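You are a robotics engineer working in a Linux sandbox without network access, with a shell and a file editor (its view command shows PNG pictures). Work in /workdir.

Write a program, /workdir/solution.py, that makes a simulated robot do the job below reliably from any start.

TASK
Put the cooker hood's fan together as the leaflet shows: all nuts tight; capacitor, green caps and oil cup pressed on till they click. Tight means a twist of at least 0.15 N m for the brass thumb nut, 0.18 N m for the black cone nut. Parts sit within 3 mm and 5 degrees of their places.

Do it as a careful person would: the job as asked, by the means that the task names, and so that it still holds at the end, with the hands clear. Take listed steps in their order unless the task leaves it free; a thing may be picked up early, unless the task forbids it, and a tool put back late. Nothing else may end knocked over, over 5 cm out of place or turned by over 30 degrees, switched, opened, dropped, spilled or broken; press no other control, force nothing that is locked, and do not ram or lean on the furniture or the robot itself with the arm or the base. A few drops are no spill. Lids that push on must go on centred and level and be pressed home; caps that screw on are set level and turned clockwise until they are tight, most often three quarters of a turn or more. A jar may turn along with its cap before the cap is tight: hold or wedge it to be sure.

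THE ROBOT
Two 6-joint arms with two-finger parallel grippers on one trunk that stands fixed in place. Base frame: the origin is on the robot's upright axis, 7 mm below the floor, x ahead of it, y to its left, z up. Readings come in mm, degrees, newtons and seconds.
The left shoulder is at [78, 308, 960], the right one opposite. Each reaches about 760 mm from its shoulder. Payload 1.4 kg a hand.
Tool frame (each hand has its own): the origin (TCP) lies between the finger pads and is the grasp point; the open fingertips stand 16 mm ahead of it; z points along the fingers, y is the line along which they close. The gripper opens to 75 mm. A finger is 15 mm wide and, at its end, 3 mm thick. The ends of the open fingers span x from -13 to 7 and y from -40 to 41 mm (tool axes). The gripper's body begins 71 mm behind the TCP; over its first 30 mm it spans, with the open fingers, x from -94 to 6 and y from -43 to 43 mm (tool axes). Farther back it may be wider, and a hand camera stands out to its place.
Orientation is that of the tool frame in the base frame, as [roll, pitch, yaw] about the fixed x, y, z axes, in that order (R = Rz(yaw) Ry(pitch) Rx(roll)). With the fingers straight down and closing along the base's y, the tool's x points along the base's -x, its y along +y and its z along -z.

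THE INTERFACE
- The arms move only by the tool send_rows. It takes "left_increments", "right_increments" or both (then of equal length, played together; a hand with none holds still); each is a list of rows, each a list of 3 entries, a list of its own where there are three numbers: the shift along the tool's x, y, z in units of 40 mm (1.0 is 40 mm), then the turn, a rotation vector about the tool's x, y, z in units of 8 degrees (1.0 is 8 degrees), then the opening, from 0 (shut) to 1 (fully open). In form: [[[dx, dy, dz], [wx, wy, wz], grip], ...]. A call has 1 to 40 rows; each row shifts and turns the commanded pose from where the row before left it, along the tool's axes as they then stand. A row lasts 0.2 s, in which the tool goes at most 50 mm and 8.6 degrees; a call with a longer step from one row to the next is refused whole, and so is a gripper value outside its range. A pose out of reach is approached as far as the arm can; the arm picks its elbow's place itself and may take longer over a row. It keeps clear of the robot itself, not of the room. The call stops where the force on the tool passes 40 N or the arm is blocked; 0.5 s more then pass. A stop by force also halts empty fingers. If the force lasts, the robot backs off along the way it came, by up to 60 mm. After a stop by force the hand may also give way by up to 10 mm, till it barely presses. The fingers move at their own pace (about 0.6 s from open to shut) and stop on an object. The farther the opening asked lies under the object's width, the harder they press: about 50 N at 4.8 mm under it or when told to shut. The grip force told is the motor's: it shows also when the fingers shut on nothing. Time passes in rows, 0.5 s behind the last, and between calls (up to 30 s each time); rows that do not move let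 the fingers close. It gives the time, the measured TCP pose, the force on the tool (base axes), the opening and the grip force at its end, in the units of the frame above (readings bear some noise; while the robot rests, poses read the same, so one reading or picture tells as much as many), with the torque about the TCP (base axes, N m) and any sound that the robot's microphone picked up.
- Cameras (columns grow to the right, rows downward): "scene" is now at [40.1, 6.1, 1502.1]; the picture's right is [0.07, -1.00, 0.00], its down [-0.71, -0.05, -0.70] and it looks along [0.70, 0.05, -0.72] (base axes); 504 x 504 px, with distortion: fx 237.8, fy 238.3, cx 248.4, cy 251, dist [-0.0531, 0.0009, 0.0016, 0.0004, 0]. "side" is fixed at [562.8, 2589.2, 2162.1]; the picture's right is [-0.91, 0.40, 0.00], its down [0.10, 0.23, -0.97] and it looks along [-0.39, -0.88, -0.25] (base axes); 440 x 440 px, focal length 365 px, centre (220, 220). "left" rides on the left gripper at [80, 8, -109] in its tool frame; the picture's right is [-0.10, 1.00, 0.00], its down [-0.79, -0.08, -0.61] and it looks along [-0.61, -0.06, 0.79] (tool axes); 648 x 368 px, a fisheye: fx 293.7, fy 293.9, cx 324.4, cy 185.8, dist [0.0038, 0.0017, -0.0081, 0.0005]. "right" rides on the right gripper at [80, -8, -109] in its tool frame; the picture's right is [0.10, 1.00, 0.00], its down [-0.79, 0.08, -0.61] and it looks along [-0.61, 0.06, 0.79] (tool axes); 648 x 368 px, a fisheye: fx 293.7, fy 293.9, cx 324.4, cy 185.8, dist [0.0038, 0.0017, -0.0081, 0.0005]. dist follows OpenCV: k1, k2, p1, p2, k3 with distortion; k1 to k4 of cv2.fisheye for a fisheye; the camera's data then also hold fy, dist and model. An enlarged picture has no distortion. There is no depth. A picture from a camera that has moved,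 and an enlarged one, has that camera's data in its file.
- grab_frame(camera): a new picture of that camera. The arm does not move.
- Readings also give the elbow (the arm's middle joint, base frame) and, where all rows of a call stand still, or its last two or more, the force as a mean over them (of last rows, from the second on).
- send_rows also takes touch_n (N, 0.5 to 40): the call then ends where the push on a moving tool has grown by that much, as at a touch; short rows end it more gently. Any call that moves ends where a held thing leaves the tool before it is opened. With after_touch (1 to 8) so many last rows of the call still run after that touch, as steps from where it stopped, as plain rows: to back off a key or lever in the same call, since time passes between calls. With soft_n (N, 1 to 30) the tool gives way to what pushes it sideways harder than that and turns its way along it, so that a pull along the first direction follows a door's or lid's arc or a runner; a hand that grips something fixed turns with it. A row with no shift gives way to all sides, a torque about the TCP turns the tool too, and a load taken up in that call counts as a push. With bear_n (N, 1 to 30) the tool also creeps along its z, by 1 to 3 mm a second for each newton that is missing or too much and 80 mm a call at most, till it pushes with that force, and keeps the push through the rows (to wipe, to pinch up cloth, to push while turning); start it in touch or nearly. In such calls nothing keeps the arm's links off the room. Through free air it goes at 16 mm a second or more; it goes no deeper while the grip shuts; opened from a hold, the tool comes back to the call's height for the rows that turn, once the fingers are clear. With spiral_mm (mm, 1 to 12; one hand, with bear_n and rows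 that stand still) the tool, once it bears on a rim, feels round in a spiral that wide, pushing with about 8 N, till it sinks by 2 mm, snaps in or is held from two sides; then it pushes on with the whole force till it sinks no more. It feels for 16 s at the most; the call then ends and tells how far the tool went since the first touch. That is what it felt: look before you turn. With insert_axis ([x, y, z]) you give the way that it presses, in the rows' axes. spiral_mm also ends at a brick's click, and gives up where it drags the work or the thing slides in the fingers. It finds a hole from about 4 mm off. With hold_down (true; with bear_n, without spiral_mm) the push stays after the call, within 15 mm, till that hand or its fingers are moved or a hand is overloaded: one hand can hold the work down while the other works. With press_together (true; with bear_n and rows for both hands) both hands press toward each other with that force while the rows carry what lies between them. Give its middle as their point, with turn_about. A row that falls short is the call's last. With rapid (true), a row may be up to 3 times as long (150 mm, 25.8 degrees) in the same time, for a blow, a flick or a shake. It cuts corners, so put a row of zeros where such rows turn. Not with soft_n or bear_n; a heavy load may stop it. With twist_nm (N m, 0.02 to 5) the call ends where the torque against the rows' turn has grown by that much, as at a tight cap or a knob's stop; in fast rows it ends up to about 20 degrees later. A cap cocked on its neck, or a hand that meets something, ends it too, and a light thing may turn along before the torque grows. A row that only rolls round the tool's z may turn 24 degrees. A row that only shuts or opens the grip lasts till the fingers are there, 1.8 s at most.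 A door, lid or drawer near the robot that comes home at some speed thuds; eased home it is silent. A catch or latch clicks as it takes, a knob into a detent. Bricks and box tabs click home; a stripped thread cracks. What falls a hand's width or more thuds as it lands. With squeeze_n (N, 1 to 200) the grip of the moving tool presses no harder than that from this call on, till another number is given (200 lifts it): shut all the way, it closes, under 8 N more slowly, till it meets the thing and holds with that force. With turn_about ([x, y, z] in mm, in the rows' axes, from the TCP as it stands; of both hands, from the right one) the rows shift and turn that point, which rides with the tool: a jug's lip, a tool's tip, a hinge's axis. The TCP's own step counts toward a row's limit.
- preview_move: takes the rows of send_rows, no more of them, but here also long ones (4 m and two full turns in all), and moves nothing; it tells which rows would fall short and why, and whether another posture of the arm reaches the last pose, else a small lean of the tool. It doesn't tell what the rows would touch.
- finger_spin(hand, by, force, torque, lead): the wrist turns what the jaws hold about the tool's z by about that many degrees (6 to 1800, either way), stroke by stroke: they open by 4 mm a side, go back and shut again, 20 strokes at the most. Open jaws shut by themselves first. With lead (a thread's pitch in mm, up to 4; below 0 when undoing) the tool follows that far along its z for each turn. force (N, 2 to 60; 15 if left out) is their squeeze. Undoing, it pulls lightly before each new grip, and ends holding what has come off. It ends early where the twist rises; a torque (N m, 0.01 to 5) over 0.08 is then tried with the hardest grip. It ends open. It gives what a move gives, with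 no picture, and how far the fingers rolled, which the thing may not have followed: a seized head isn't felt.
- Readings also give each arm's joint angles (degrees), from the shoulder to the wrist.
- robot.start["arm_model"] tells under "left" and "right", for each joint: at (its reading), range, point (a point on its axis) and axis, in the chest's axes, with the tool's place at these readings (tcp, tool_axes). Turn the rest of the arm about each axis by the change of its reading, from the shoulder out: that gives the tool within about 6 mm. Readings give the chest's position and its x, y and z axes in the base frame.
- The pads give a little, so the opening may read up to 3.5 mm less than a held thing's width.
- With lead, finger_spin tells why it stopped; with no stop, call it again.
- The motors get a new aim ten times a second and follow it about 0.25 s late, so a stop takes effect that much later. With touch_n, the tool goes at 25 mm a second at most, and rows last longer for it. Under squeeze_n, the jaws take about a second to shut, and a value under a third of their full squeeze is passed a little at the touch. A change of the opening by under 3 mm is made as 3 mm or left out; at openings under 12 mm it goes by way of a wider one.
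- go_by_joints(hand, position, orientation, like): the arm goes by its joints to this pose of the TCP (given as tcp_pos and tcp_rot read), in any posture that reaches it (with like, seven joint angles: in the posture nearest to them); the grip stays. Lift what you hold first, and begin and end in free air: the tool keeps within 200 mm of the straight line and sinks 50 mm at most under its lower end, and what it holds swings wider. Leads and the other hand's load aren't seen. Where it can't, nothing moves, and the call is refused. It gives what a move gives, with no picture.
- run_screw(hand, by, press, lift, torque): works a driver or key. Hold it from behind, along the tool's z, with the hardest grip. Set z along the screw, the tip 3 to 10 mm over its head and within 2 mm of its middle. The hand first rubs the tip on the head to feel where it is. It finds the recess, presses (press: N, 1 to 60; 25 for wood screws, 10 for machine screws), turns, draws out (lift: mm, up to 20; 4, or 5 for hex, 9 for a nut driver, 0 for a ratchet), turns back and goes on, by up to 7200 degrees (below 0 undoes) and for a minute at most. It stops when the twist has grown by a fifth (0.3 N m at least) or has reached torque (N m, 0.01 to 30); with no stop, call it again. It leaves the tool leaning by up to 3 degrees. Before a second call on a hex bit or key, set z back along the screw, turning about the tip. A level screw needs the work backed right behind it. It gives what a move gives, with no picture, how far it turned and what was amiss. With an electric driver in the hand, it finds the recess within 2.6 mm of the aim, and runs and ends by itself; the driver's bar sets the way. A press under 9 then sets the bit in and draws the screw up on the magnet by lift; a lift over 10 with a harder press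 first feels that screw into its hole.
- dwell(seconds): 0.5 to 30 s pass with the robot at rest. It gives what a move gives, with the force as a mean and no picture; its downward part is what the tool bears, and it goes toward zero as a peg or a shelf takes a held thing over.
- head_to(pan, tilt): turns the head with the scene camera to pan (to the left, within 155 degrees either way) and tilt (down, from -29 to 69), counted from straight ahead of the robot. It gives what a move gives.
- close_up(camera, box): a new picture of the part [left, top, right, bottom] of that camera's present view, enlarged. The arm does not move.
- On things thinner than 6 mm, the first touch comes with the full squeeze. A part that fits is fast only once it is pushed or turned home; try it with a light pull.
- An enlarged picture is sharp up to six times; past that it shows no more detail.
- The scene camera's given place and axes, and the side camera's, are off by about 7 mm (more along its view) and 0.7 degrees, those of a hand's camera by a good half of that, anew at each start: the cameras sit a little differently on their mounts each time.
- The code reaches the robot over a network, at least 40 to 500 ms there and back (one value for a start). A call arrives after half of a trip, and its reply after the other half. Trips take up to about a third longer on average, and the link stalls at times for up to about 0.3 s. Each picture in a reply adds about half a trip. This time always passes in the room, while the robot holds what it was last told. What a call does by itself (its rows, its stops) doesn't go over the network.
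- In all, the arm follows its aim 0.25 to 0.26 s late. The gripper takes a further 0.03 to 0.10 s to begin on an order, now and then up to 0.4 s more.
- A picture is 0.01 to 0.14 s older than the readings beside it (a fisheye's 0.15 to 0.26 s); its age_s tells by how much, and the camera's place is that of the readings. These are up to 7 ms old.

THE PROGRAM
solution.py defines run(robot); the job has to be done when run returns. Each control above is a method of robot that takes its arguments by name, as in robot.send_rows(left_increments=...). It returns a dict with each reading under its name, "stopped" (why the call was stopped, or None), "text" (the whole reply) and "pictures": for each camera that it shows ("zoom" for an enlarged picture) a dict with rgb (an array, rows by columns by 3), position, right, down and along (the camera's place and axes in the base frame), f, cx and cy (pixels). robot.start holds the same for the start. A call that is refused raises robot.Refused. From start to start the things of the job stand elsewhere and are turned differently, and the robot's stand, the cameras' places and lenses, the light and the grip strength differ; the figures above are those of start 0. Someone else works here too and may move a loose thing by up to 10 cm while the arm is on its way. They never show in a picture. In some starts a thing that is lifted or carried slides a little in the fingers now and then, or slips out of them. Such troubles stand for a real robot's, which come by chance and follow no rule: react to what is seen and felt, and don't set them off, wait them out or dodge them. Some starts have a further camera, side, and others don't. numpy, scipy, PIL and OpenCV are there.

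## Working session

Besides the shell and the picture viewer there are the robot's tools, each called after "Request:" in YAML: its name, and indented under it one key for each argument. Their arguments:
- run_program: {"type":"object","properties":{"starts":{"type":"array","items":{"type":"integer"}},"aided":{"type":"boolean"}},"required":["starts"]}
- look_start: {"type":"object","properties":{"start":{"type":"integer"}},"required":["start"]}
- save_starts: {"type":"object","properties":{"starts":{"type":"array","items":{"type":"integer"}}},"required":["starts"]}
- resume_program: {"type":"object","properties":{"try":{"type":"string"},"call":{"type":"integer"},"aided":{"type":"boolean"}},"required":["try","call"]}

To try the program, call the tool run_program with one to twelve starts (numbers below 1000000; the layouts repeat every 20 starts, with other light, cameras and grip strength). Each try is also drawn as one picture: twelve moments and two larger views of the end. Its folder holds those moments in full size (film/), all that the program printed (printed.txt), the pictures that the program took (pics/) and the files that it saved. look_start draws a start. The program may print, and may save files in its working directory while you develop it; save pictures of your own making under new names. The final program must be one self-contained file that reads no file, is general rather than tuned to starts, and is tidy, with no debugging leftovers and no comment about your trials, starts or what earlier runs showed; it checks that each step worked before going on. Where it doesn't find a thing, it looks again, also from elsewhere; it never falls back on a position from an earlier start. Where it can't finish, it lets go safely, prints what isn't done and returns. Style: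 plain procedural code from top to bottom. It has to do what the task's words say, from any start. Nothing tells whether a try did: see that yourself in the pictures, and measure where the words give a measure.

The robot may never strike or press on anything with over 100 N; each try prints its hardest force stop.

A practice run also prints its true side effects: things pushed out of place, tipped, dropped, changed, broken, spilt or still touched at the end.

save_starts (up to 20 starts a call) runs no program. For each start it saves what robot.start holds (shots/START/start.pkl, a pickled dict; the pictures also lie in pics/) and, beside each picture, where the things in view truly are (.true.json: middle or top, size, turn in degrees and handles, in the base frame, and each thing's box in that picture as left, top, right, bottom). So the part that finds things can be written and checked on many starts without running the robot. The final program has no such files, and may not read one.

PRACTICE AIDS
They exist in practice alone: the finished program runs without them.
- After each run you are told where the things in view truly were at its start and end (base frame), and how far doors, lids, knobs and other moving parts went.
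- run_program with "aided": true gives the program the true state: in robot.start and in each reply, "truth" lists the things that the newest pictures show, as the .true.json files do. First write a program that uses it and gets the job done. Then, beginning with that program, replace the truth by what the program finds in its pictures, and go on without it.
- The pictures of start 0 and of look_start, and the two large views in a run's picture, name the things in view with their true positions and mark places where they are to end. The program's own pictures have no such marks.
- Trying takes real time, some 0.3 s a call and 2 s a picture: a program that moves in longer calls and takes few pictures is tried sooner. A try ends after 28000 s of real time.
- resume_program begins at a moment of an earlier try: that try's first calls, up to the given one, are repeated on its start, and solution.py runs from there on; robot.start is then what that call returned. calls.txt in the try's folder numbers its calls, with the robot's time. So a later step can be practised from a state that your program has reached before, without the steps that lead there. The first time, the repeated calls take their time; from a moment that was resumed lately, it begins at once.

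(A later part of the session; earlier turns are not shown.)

```bash
cd /workdir && wc -l src/*.py && cat tools/build.py
```

```text
## run 052 (src = tmp/src_051): 9/12 OK; fails 208 (cone nut fell into impeller), 210 (housing stuck 18 high, yaw 5 off), 219 (capacitor dev limit)
    82 src/base0.py
    81 src/exp0.py
    29 src/m0_head.py
   193 src/m1_geometry.py
   108 src/m2_shapes.py
   212 src/m3_arm.py
   192 src/m4_paths.py
   308 src/m5_vision.py
   146 src/m6_calibrate.py
   348 src/m7_find.py
   439 src/m8_handle.py
   391 src/m8b_seat.py
   100 src/m8c_screw.py
   129 src/m8d_plate.py
   175 src/m9_run.py
   118 src/vis0.py
  3051 total
"""build.py [final] [extra files...]: concatenates src/m*.py into solution.py"""
import sys,glob,re
def source(final=False,extra=()):
    s='\n\n'.join(open(f).read() for f in sorted(glob.glob('/workdir/src/m*.py'))+list(extra))
    if final:
        s='\n'.join(l for l in s.split('\n') if not l.rstrip().endswith('#DEV'));s=re.sub(r'\n{4,}','\n\n\n',s).rstrip()+'\n'
    return s
if __name__=='__main__':
    a=sys.argv[1:];s=source('final' in a,[f for f in a if f!='final']);compile(s,'solution.py','exec');open('/workdir/solution.py','w').write(s);print(s.count('\n'),'lines')
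```

```bash
cd /workdir && rm -rf tmp/src_055 && cp -r src tmp/src_055 && python3 tools/build.py tmp/dv.py && cat tmp/dv.py && sync && df -h /workdir | tail -1
```

```text
2815 lines
def save_state(name):
    note('STATE',name,'cpu',time.process_time())
    pickle.dump((ARM,{k:v for k,v in WORLD.items() if k!='robot'},DEV['calls'],DEV['n']),open('state_%s.pkl'%name,'wb'))
def resume(robot,run,name):
    a,w,c,n=pickle.load(open('/workdir/runs/%s/state_%s.pkl'%(run,name),'rb'));ARM.update(a);WORLD.update(w);WORLD.setdefault('leaflet',0);[(x.setdefault('failed grasps',[]),x.setdefault('camera offsets',[]),x.setdefault('cast',np.zeros(2))) for x in ARM.values()];WORLD['robot']=robot;DEV['calls']=0;DEV['n']=n
def stages(first,last):
    todo=[(k,pl) for k,(places,_,_) in STEPS.items() for pl in places]
    for i in range(first,last+1):
        note('==== STEP',i,todo[i][0]);mount(*todo[i]);save_state(str(i))
def guarded(f):
    try:f()
    except Exception:_note(traceback.format_exc());print('FAILED',traceback.format_exc()[-150:])
_note=note
def note(*w):
    _note(*w)
    if w and w[0]=='==== STEP':DEV['step_at']=DEV['calls']
    if DEV.get('calls',0)-DEV.get('step_at',100)>DEV.get('limit',450) or DEV.get('calls',0)>2400:raise Exception('dev limit')
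_run=run
def run(robot):guarded(lambda:_run(robot))
/dev/vda        252G  7.2G   74G   9% /
```

```bash
cd /workdir && cat src/m0_head.py src/m1_geometry.py src/m2_shapes.py src/m3_arm.py
```

```text
"""Puts the cooker hood's fan together as its leaflet shows.

The arms calibrate themselves on the back plate, find the parts with the hand
cameras and pull the plate within reach. Then each part is stood upright if need
be, picked, lined up by eye, seated, pressed or screwed home, and checked.

Lengths are in mm, angles in degrees, poses are 4 x 4 matrices in the base frame.
"""
import contextlib
import heapq
import itertools
import math
import pickle, time, traceback  #DEV

import cv2
import numpy as np

cv2.setNumThreads(1)  #DEV
np.set_printoptions(precision=2, suppress=True, linewidth=220)  #DEV
SIDE = {'left': 1.0, 'right': -1.0}
OTHER = {'left': 'right', 'right': 'left'}
UP = np.array([0.0, 0.0, 1.0])

ARM = {}     # for each hand: its readings, command, calibration and load
WORLD = {}   # the robot, the table, the mats, the plate and the parts
DEV = {'n': 0, 'log': None, 'save': True}  #DEV
def note(*words):  #DEV
    DEV['log'] = DEV['log'] or open('log.txt', 'w')  #DEV
    print('%4.0f %4d' % (WORLD.get('clock', 0), DEV.get('calls', 0)), *[round(float(w), 2) if isinstance(w, (float, np.floating)) else w for w in words], file=DEV['log'], flush=True)  #DEV
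# ---------------------------------------------------------------- geometry

def rot_x(angle):
    c, s = math.cos(math.radians(angle)), math.sin(math.radians(angle))
    return np.array([[1, 0, 0], [0, c, -s], [0, s, c]])


def rot_y(angle):
    c, s = math.cos(math.radians(angle)), math.sin(math.radians(angle))
    return np.array([[c, 0, s], [0, 1, 0], [-s, 0, c]])


def rot_z(angle):
    c, s = math.cos(math.radians(angle)), math.sin(math.radians(angle))
    return np.array([[c, -s, 0], [s, c, 0], [0, 0, 1]])


def pose(rotation, position=(0, 0, 0)):
    out = np.eye(4)
    out[:3, :3], out[:3, 3] = rotation, position
    return out


def shifted(frame, offset):
    return pose(frame[:3, :3], frame[:3, 3] + offset)


def turned_about(frame, point, rotation):
    return pose(rotation, point - rotation @ point) @ frame


def apply(frame, points):
    return np.asarray(points, float) @ frame[:3, :3].T + frame[:3, 3]


def invert(frame):
    return pose(frame[:3, :3].T, -frame[:3, :3].T @ frame[:3, 3])


def rotation_of(vector):
    return cv2.Rodrigues(np.radians(np.asarray(vector, float)))[0]


def vector_of(rotation):
    return np.degrees(cv2.Rodrigues(rotation)[0].ravel())


def offset_pose(six):
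    return pose(rotation_of(six[3:]), six[:3])


def difference(goal, frame):
    """The shift and the turn, in base axes, that take frame to goal."""
    return np.r_[goal[:3, 3] - frame[:3, 3], vector_of(goal[:3, :3] @ frame[:3, :3].T)]


def length(vector):
    return math.hypot(*vector)


def unit(vector):
    return np.asarray(vector, float) / max(length(vector), 1e-9)


def heading(vector):
    return math.degrees(math.atan2(vector[1], vector[0]))


def angle_between(a, b):
    return math.degrees(math.acos(max(-1.0, min(1.0, unit(a) @ unit(b)))))


def swing(a, b):
    """The shortest rotation that takes direction a to direction b."""
    return rotation_of(unit(np.cross(a, b)) * angle_between(a, b))


def tilt_of(frame):
    return angle_between(frame[:3, 2], UP)


def spread(*sigmas):
    """Covariance of a pose from the sigmas of its shift and turn."""
    return np.diag(np.square(sigmas, dtype=float))


# -------------------------------------------------------------- kinematics

JOINT_LOW = np.array([-100.0, -60, 41, -83, 10, -112])
JOINT_HIGH = np.array([100.0, 110, 160, 83.5, 170, 112])
FINGERS_DOWN = np.diag([-1.0, 1.0, -1.0])
WRIST_TO_TCP = np.array([44.0, 0.0, 166.3])
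CAMERA_MOUNT = {'left': pose(rot_z(95.585) @ rot_x(-37.728), [80.65, 6.7, -110.1]),
                'right': pose(rot_z(84.376) @ rot_x(-37.735), [79.27, -7.57, -110.3])}

# A calibration has four rows: the joints' zeros, their sag under the arm's weight,
# the error of the camera's mount and the error of the shoulder's place.
CALIBRATION_GUESS = np.array([[0, 0.4, 0.3, -1.4, 0, 0], [0, 0.3, 0, 0.3, -0.43, 0], [0] * 6, [0, 0, 0, 0, -1, 0]])
CALIBRATION_SIGMA = np.array([[1.2, 1.2, 1.2, 2.5, 2.5, 2.5], [0.3] * 6,
                              [3, 3, 10, 0.3, 0.3, 0.3], [6, 6, 6, 0.8, 0.8, 0.8]])


def shoulder(hand):
    return np.array([60.0, 300.0 * SIDE[hand], 960.0])


def forward(hand, q):
    """The tool's pose as the robot reckons it from these joint angles."""
    side = SIDE[hand]
    wrist = rot_y(q[1] + q[2] + q[3] - 180)
    tool = wrist @ rot_x(side * (q[4] - 90)) @ rot_z(side * q[5]) @ FINGERS_DOWN
    place = (rot_y(q[1])[:, 2] * 264 + rot_y(q[1] + q[2] - 90) @ (245, 0, 60)
             - wrist[:, 2] * 74 + tool @ WRIST_TO_TCP + (20, 0, 0))
    slew = rot_z(-side * q[0])
    return pose(slew @ tool, slew @ place + shoulder(hand))


def inverse(hand, frame):
    """The inverse of forward, or None where the arm is too short."""
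    side = SIDE[hand]
    wrist = frame[:3, 3] - frame[:3, :3] @ WRIST_TO_TCP - shoulder(hand)
    slew = heading(wrist)
    m = rot_z(-slew) @ frame[:3, :3] @ FINGERS_DOWN
    pitch = math.atan2(m[0, 2], m[2, 2])
    out = length(wrist[:2]) + 74 * math.sin(pitch) - 20
    high = wrist[2] + 74 * math.cos(pitch)
    forearm = math.hypot(245, 60)
    cosine = (out ** 2 + high ** 2 - 264 ** 2 - forearm ** 2) / (2 * 264 * forearm)
    if abs(cosine) > 1:
        return None
    elbow = math.acos(cosine)
    upper = math.atan2(out, high) - math.atan2(forearm * math.sin(elbow), 264 + forearm * cosine)
    lower = elbow + math.atan2(60, 245)
    roll = math.atan2(-m[1, 2], math.hypot(m[1, 0], m[1, 1]))
    angles = np.degrees([0, upper, lower, pitch + math.pi - upper - lower,
                         math.pi / 2 + side * roll, side * math.atan2(m[1, 0], m[1, 1])])
    angles[0] = -side * slew
    return angles


def weight_on(q):
    """How hard the arm's own weight loads each joint, in rough units."""
    pitch, roll = math.radians(q[1] + q[2] + q[3] - 180), math.radians(q[4] - 90)
    upper, lower = math.sin(math.radians(q[1])), math.sin(math.radians(q[1] + q[2] - 13.76))
    wrist = -math.sin(pitch) * math.cos(roll)
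    return np.array([0, upper + 0.6 * lower + 0.15 * wrist, lower + 0.25 * wrist, wrist,
                     math.sin(roll) * math.cos(pitch), 0])


def shoulder_error(hand, calibration):
    error = calibration[3]
    return shifted(turned_about(np.eye(4), shoulder(hand), rotation_of(error[3:])), error[:3])


def true_tool(hand, calibration, q):
    """Where the tool really is when the joints read q."""
    angles = q + calibration[0] + calibration[1] * weight_on(q)
    return shoulder_error(hand, calibration) @ forward(hand, angles)


def camera_mount(hand, calibration):
    return CAMERA_MOUNT[hand] @ offset_pose(calibration[2])


def tool_at(hand, q):
    return true_tool(hand, ARM[hand]['calibration'], q)


def tool_now(hand):
    return tool_at(hand, ARM[hand]['q'])


def joints_for(hand, frame, room=0.0):
    """The readings at which the tool really is at frame, or None if out of reach."""
    calibration = ARM[hand]['calibration']
    q = inverse(hand, invert(shoulder_error(hand, calibration)) @ frame)
    if q is None:
        return None
    q = q - calibration[0]
    q = q - calibration[1] * weight_on(q)
    return q if room_in_joints(q) >= room else None


def room_in_joints(q):
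    """How far the joints are from their limits. The elbow may straighten more where nothing else has helped."""
    return min((q - JOINT_LOW + (0, 0, 6 * WORLD['slack'], 0, 0, 0)).min(), (JOINT_HIGH - q).min())


def jacobian(hand, q, point):
    """Shift and turn, per degree of each joint, of a point given in the tool's frame."""
    frames = [forward(hand, q + step) @ pose(np.eye(3), point)
              for step in np.vstack([np.zeros(6), 0.05 * np.eye(6)])]
    return np.array([difference(frame, frames[0]) for frame in frames[1:]]).T / 0.05
# ------------------------------------------------------------------ shapes

def circle(radius, step):
    count = max(8, int(2 * math.pi * radius / step))
    angles = (np.arange(count) + 0.37) * 2 * math.pi / count
    return np.c_[np.cos(angles), np.sin(angles), np.zeros(count)]


def spaced(a, b, step):
    a, b = np.array(a, float), np.array(b, float)
    count = max(1, round(length(b - a) / step))
    return a + ((np.arange(count) + 0.5) / count)[:, None] * (b - a)


def box_corners(box):
    return np.array(list(itertools.product(*zip(*box))))


def make_shape(lathes, blocks=(), step=1.0):
    """A solid of turned pieces (centre, profile of radius and height) and blocks (low, high, yaw).

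    It holds its creases and walls, which cameras see, and a skin of points for the
    hands to keep clear of. A blunt crease shows only where it is part of the silhouette.
    """
    cones, creases, tangents, flanks, walls, skin = [], [], [], [], [], []
    for (x, y), profile in lathes:
        profile = np.array(profile, float)
        for i, (radius, z) in enumerate(profile):
            sides = np.diff(profile[max(i - 1, 0):i + 2], axis=0)
            if len(sides) < 2 or angle_between(*sides) > 35:
                sides = np.array([(1, 0), (-1, 0)])
            if radius and not (i and np.array_equal(profile[i], profile[0])):
                ring = circle(radius, min(step, radius / 2.5))
                creases.append(ring * radius + (x, y, z))
                tangents.append(np.cross(UP, ring) * 2 * math.pi * radius / len(ring))
                flanks.append(ring[:, None] * sides[:, 1:] - UP * sides[:, :1])
            skin.append(circle(radius, step + 3) * radius + (x, y, z))
        for a, b in zip(profile, profile[1:]):
            cones.append((x, y, *a, *b))
            skin += [circle(r, 2 * step + 4) * r + (x, y, z) for r, z in spaced(a, b, 2 * step + 4)]
            if a[1] != b[1]:
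                levels = spaced(a, b, step)
                walls += [(x, y, r, z, (b[0] - a[0]) / (b[1] - a[1]), abs(b[1] - a[1]) / len(levels))
                          for r, z in levels]
    blocks = [(np.array(low), np.array(high), rot_z(yaw)) for low, high, yaw in blocks]
    for low, high, turn in blocks:
        for a, b in itertools.combinations(box_corners((low, high)), 2):
            if np.count_nonzero(a - b) == 1:
                line = spaced(a, b, step) @ turn.T
                beside = line[:, None] + box_corners(0.05 * np.outer((-1, 1), a == b)) @ turn.T
                filled = np.any([((lo < beside @ r) & (beside @ r < hi)).all(axis=2) for lo, hi, r in blocks], axis=0)
                creases.append(line[filled.sum(axis=1) % 4 > 0])
                tangents.append(np.tile(turn @ (b - a) / len(line), (len(creases[-1]), 1)))
                flanks.append(np.tile((UP, -UP), (len(creases[-1]), 1, 1)))
                skin.append(np.vstack([a, b, spaced(a, b, step + 3)]) @ turn.T)
    skin = np.vstack(skin)
    centre = np.array([0, 0, skin[:, 2].max() / 2])
    return {'cones': np.reshape(cones, (-1, 6)), 'walls': np.reshape(walls, (-1, 6)), 'blocks': blocks,
            'creases': np.vstack(creases), 'tangents': np.vstack(tangents), 'flanks': np.vstack(flanks),
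            'skin': skin, 'centre': centre, 'height': skin[:, 2].max(), 'girth': np.hypot(*skin.T[:2]).max(),
            'size': np.linalg.norm(skin - centre, axis=1).max()}


def tube(inner, outer, bottom, top):
    return [(inner, bottom), (outer, bottom), (outer, top), (inner, top), (inner, bottom)]


AXIS = (0.0, 0.0)
STUD_ANGLES, POST_ANGLES = (90, 210, 330), (20, 160, 270)
STUDS = [tuple(62 * rot_z(angle)[:2, 0]) for angle in STUD_ANGLES]
POSTS = [tuple(100 * rot_z(angle)[:2, 0]) for angle in POST_ANGLES]
PLATE_SLAB = np.array([115.55, 110.6, 11.4])
IMPELLER_SLAB = np.array([45.0, 45.0, 73.0])      # the floor of the fitted impeller
MAT_HEIGHT = 10.0

SHAPES = {
    'plate': make_shape(
        [(post, [(4.95, 12), (4.95, 117.7), (2.9, 117.7), (2.9, 130.6), (2, 131.6), (0, 131.6)]) for post in POSTS]
        + [(stud, [(2.65, 12), (2.65, 36.6), (1.9, 37.6), (0, 37.6)]) for stud in STUDS],
        [((-115.55, -110.6, 4.8), PLATE_SLAB, 0),
         ((69.4, -98.5, 12.6), (110, -94.45, 22.5), 0), ((69.4, -75.55, 12.6), (110, -71.5, 22.5), 0),
         ((69.4, -98.5, 12.6), (73.35, -71.5, 22.5), 0), ((106.05, -98.5, 12.6), (110, -71.5, 22.5), 0)], 3.5),
    'capacitor': make_shape([], [((-16, -9, 0), (16, 9, 34), 0)], 1.5),
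    'rubber mount': make_shape([(AXIS, tube(3.5, 10, 0, 12))]),
    'motor': make_shape(
        [(AXIS, [(0, 0), (26, 0), (26, 31), (4, 31), (4, 65), (3, 65), (3, 72), (2, 73), (0, 73)])]
        + [(stud, tube(3.8, 11, 0, 4)) for stud in STUDS],
        [((15, -9, 0), (56, 9, 4), angle) for angle in STUD_ANGLES], 2),
    'thumb nut': make_shape(
        [(AXIS, [(3.35, 0), (7, 0), (7, 7), (11.1, 7), (11.1, 17.3), (10.6, 18), (3.35, 18), (3.35, 0)])]),
    'spacer': make_shape([(AXIS, tube(4.4, 9, 0, 12))]),
    'impeller': make_shape(
        [(AXIS, [(4.4, 0), (64, 0), (64, 3), (12, 3), (12, 18), (4.4, 18), (4.4, 0)]),
         (AXIS, [(64, 3), (64, 42), (54, 42)])], step=2.5),
    'cone nut': make_shape(
        [(AXIS, [(0, 14), (4, 14), (4, 0), (13.95, 0.3), (13.95, 14.6), (10.1, 24.3), (2.3, 30), (0, 30)])]),
    'housing': make_shape(
        [(AXIS, [(78, 104), (78, 0), (81, 0), (81, 108), (53, 108), (53, 122), (50, 122), (50, 105)])]
        + [(post, tube(3.9, 11.1, 105, 108)) for post in POSTS],
        [((-27.9, 75, 61), (27.9, 114.3, 104.4), 0)]
        + [((80, -9, 105.2), (93, 9, 107.4), angle) for angle in POST_ANGLES], 3),
    'green cap': make_shape([(AXIS, [(0, 12), (3.4, 12), (3.4, 0), (8, 0), (8, 16), (6, 18), (0, 18)])]),
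    'grease guard': make_shape(
        [(AXIS, [(47.5, 0), (48.5, 8.5), (55, 8.5), (55, 11.5), (44.8, 11.5), (24.5, 23.9), (24.5, 27.5),
                 (17.9, 27.5), (17.9, 40.9), (17.5, 42), (0, 42)])], step=2.5),
    'oil cup': make_shape(
        [(AXIS, [(0, 26), (18.5, 26), (18.5, 0), (23, 0), (23, 26), (20, 29), (0, 29)])], step=1.5),
}
# -------------------------------------------------------------- arm control

STIFFNESS = np.array([80.0, 80, 80, 10, 10, 10])      # N m for each radian
REST_BIAS = np.array([0, -0.2, -0.3, 0, 0, 0])
PAD = np.array([0.0, 0.0, 10.0])       # the middle of the finger pads, in the tool's frame
MOST_STICTION = np.array([[2.0] * 6, [2, 1.3, 2, 2, 2, 2]])     # degrees, backward and forward
GEAR_GIVE = np.array([0.17, 0.04, 0, 0.03, 0.14, 0.11])


def take_readings(reply):
    WORLD['clock'] = reply['clock']  #DEV
    DEV['calls'] = DEV.get('calls', -1) + 1  #DEV
    for hand, arm in ARM.items():
        q = np.delete(np.array(reply[hand + '_joint angles']), 2)
        lever = jacobian(hand, q, (0, 0, 0))[:3]
        miss = reply[hand + '_tcp_pos'] - forward(hand, q)[:3, 3]
        store_joints(hand, q + np.linalg.solve(lever.T @ lever + 3 * np.eye(6), lever.T @ miss))
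        arm['read'] = reply[hand + '_tcp_pos'], reply[hand + '_tcp_rot']
        arm['width'] = reply[hand + '_width']
        arm['force'] = np.array(reply[hand + '_contact_force'])
        arm['torque'] = np.array(reply[hand + '_wrist_torque'])


def drag(hand, q):
    """By how much each joint trails its command while it slides."""
    return np.array([0.42, 0.4 + 1.2 * abs(weight_on(q)[1]), 1.15, 1.3, 1.0, 0.9]) + 0.2 * np.abs(load_sag(hand, q))


def store_joints(hand, q):
    """Keeps the joint angles, less what the gears give under the present command."""
    arm = ARM[hand]
    strain = arm.setdefault('aim', q) - q - REST_BIAS
    arm['q'] = q - GEAR_GIVE * np.clip(strain / drag(hand, q), -1, 1)


def reset_command(hand):
    """Sets the command anew to the pose that was last read, so that it is known again."""
    arm = ARM[hand]
    position, (roll, pitch, yaw) = arm['read']
    arm['command'] = pose(rot_z(yaw) @ rot_y(pitch) @ rot_x(roll), position)
    aim = inverse(hand, arm['command'])
    arm['aim'] = arm['q'] if aim is None else aim
    with contextlib.suppress(WORLD['robot'].Refused):
        take_readings(WORLD['robot'].go_by_joints(hand=hand, position=list(position), orientation=[roll, pitch, yaw]))
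        return  #DEV
    note('REFUSED go_by_joints')  #DEV


def row_to(hand, aim):
    """The row that takes the command to these joint angles, in steps that the robot resolves."""
    arm, shift, turn = ARM[hand], np.zeros(3), np.zeros(3)
    if not np.array_equal(aim, arm['aim']):
        step = np.linalg.inv(arm['command']) @ forward(hand, aim)
        shift, turn = step[:3, 3].round(1), vector_of(step[:3, :3]).round(2)
    arm['aim'], arm['command'] = aim, arm['command'] @ pose(rotation_of(turn), shift)
    return [(shift / 40).tolist(), (turn / 8).tolist(), float(arm['opening']) / 75]


def send(hand, aims, **options):
    """Plays joint commands as rows, and tells whether they all ran."""
    arm, rows = ARM[hand], []
    for aim in aims:
        step = difference(forward(hand, aim), forward(hand, arm['aim']))
        pieces = 1 + int(max(length(step[:3]) / 46, length(step[3:]) / 8.3))
        rows += [row_to(hand, between) for between in np.linspace(arm['aim'], aim, pieces + 1)[1:]]
    for first in range(0, len(rows), 40):
        reply = WORLD['robot'].send_rows(**{hand + '_increments': rows[first:first + 40]}, **options)
        take_readings(reply)
        WORLD['clicked'] |= 'click' in reply['text'] or 'snap' in reply['text']
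        WORLD['stop'] = reply['stopped'] or ''  #DEV
        odd = [l for l in reply['text'].split('\n') if not l.startswith(('left_', 'right_', 'chest', 'head', 'clock', 'right joints', 'left joints'))]  #DEV
        if odd: note('REPLY', hand, odd)  #DEV
        if reply['stopped'] or 'out of reach' in reply['text']:
            reset_command(hand)
            reset_command(OTHER[hand])
            return False
    return True


def lean(hand, q, force, point=None):
    """The extra command with which a point of the tool, by default its load's foot, pushes with this force."""
    if point is None:
        point = ARM[hand]['hold'][:3, 3] if ARM[hand]['part'] else PAD
    return jacobian(hand, q, point)[:3].T @ force * math.degrees(1) ** 2 / 1000 / STIFFNESS


def sag_per_newton(hand, q):
    return lean(hand, q, UP, apply(ARM[hand]['hold'], SHAPES[ARM[hand]['part']['kind']]['centre']))


def load_sag(hand, q):
    part = ARM[hand]['part']
    return part['weight'] * sag_per_newton(hand, q) if part and 'weight' in part else 0


def at_rest(hand, q):
    """The command that holds the joints, and the load, at q without pulling them either way."""
    return q + REST_BIAS + load_sag(hand, q)


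def leading_aims(hand, path):
    """Commands that run ahead of a joint path by just what friction takes."""
    q = ARM[hand]['q']
    way = np.clip((ARM[hand]['aim'] - at_rest(hand, q)) / drag(hand, q), -1, 1)
    aims = []
    for last, q in zip([q] + list(path), path):
        way = np.clip(way + (q - last) / 0.3, -1, 1)
        aims.append(at_rest(hand, q) + way * drag(hand, q))
    return aims


def follow(hand, path):
    aims = leading_aims(hand, path)
    done = send(hand, aims + [aims[-1], at_rest(hand, path[-1])])  #DEV
    if ARM[hand]['part'] and 'weight' in ARM[hand]['part']: note('residual', path[-1] - ARM[hand]['q'], sag_per_newton(hand, path[-1]))  #DEV
    return done  #DEV
    return send(hand, aims + [aims[-1], at_rest(hand, path[-1])])


def paced(hand, corners, speed):
    """Rows along joint-space corners, of at most speed mm and 7.8 degrees each, easing in and out."""
    dense = [corners[0]] + [q for a, b in zip(corners, corners[1:]) for q in np.linspace(a, b, 9)[1:]]
    frames = [forward(hand, q) for q in dense]
    steps = [difference(b, a) for a, b in zip(frames, frames[1:])]
    times = np.cumsum([0] + [max(length(s[:3]) / speed, length(s[3:]) / 7.8, 1e-6) for s in steps])
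    count = math.ceil(times[-1] + 2)
    rates = np.minimum(np.minimum(np.arange(1, count + 1) / 2, np.arange(count, 0, -1) / 3.3 - 0.12), 1)
    moments = np.cumsum(rates) / rates.sum() * times[-1]
    return list(np.array([np.interp(moments, times, column) for column in np.array(dense).T]).T)


def straight(hand, start, goal):
    """Joint angles along a straight line, as far as the arm reaches."""
    step = difference(goal, start)
    count = 1 + int(max(length(step[:3]) / 12, length(step[3:]) / 5))
    frames = [pose(rotation_of(step[3:] * t) @ start[:3, :3], start[:3, 3] + step[:3] * t)
              for t in np.linspace(0, 1, count + 1)[1:]]
    return list(itertools.takewhile(lambda q: q is not None, (joints_for(hand, f, -2.5) for f in frames)))


def glide(hand, goal, speed=12):
    """Moves the tool along a straight line."""
    corners = straight(hand, tool_now(hand), goal)
    return bool(corners) and follow(hand, paced(hand, [ARM[hand]['q']] + corners, speed))


def bear_along(hand, goal, force, speed):
    """Moves the tool along a straight line while it pushes with a force."""
    path = paced(hand, [ARM[hand]['q']] + straight(hand, tool_now(hand), goal), speed)
    return send(hand, [aim + lean(hand, q, force) for q, aim in zip(path, leading_aims(hand, path))])


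def push(hand, *forces):
    """Lets the held part, or the fingertips, push with these forces in turn."""
    arm = ARM[hand]
    aims = [arm['aim']]
    for force in forces:
        strain = lean(hand, arm['q'], force)
        sliding = np.clip(strain, -1, 1) * (1 if abs(force[2]) > 1 else np.array([0, 0, 0, 1, 1, 1]))
        aim = at_rest(hand, arm['q']) + strain + sliding * drag(hand, arm['q'])
        aims += list(np.linspace(aims[-1], aim, 4)[1:]) + [aim]
    return send(hand, aims[1:])


def nudge(hand, step):
    """Shifts sticking joints by fractions of a degree, with one short kick. Slew and elbow keep their command."""
    arm = ARM[hand]
    before = arm['q']
    anchor = np.clip(arm['aim'] - at_rest(hand, before), -1, 1) * (1, 0, 1, 0, 0, 0)
    if np.abs(step).max() > 1:
        aims = leading_aims(hand, [before + step * t for t in (0.5, 0.85, 1, 1)])
        send(hand, [np.where(step, aim, at_rest(hand, before) + anchor) for aim in aims + [at_rest(hand, before + step)]])
        return
    way = np.sign(step) * (np.abs(step) > 0.04)
    which = (way > 0).astype(int), np.arange(6)
    kick = way * (drag(hand, before) + arm['stiction'][which] + 2.1 * np.abs(step))
    kick *= 38 / max(38, length(jacobian(hand, before, (0, 0, 0))[:3] @ kick))
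    send(hand, [at_rest(hand, before) + anchor + kick, at_rest(hand, before + step) + anchor])
    short = np.clip(0.8 * way * (before + step - arm['q']), -0.4, 0.25)
    note('nudge', step, arm['q'] - before)  #DEV
    arm['stiction'][which] = np.clip(arm['stiction'][which] + short, -0.8, MOST_STICTION[which])


def correction(hand, error, point, yaw_lever=0.0):
    """The step of the shoulder and the wrist joints that removes a small error."""
    weights = np.array([1, 1, 1, 0, 0, math.radians(yaw_lever)])
    joints = [1, 3, 4, 5] if yaw_lever else [1, 3, 4]
    lever = jacobian(hand, ARM[hand]['q'], point)[:, joints] * weights[:, None]
    step = np.zeros(6)
    step[joints] = np.linalg.solve(lever.T @ lever + 0.02 * np.eye(len(joints)), lever.T @ (weights * error))
    return step


def is_near(hand, goal, within):
    return length((goal - tool_now(hand))[:3, 3]) < within


def trim(hand, goal, within=1.2, tries=4):
    """Brings the TCP the last millimetres to its goal."""
    for _ in range(tries):
        if is_near(hand, goal, within):
            break
        nudge(hand, np.clip(correction(hand, difference(goal, tool_now(hand)), (0, 0, 0)), -2, 2))


def set_jaws(hand, opening, squeeze=200):
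    ARM[hand]['opening'] = min(75, opening)
    send(hand, [ARM[hand]['aim']] * (2 if squeeze == 200 else 4), squeeze_n=squeeze)


def relax(hand):
    send(hand, [at_rest(hand, ARM[hand]['q'])])
```

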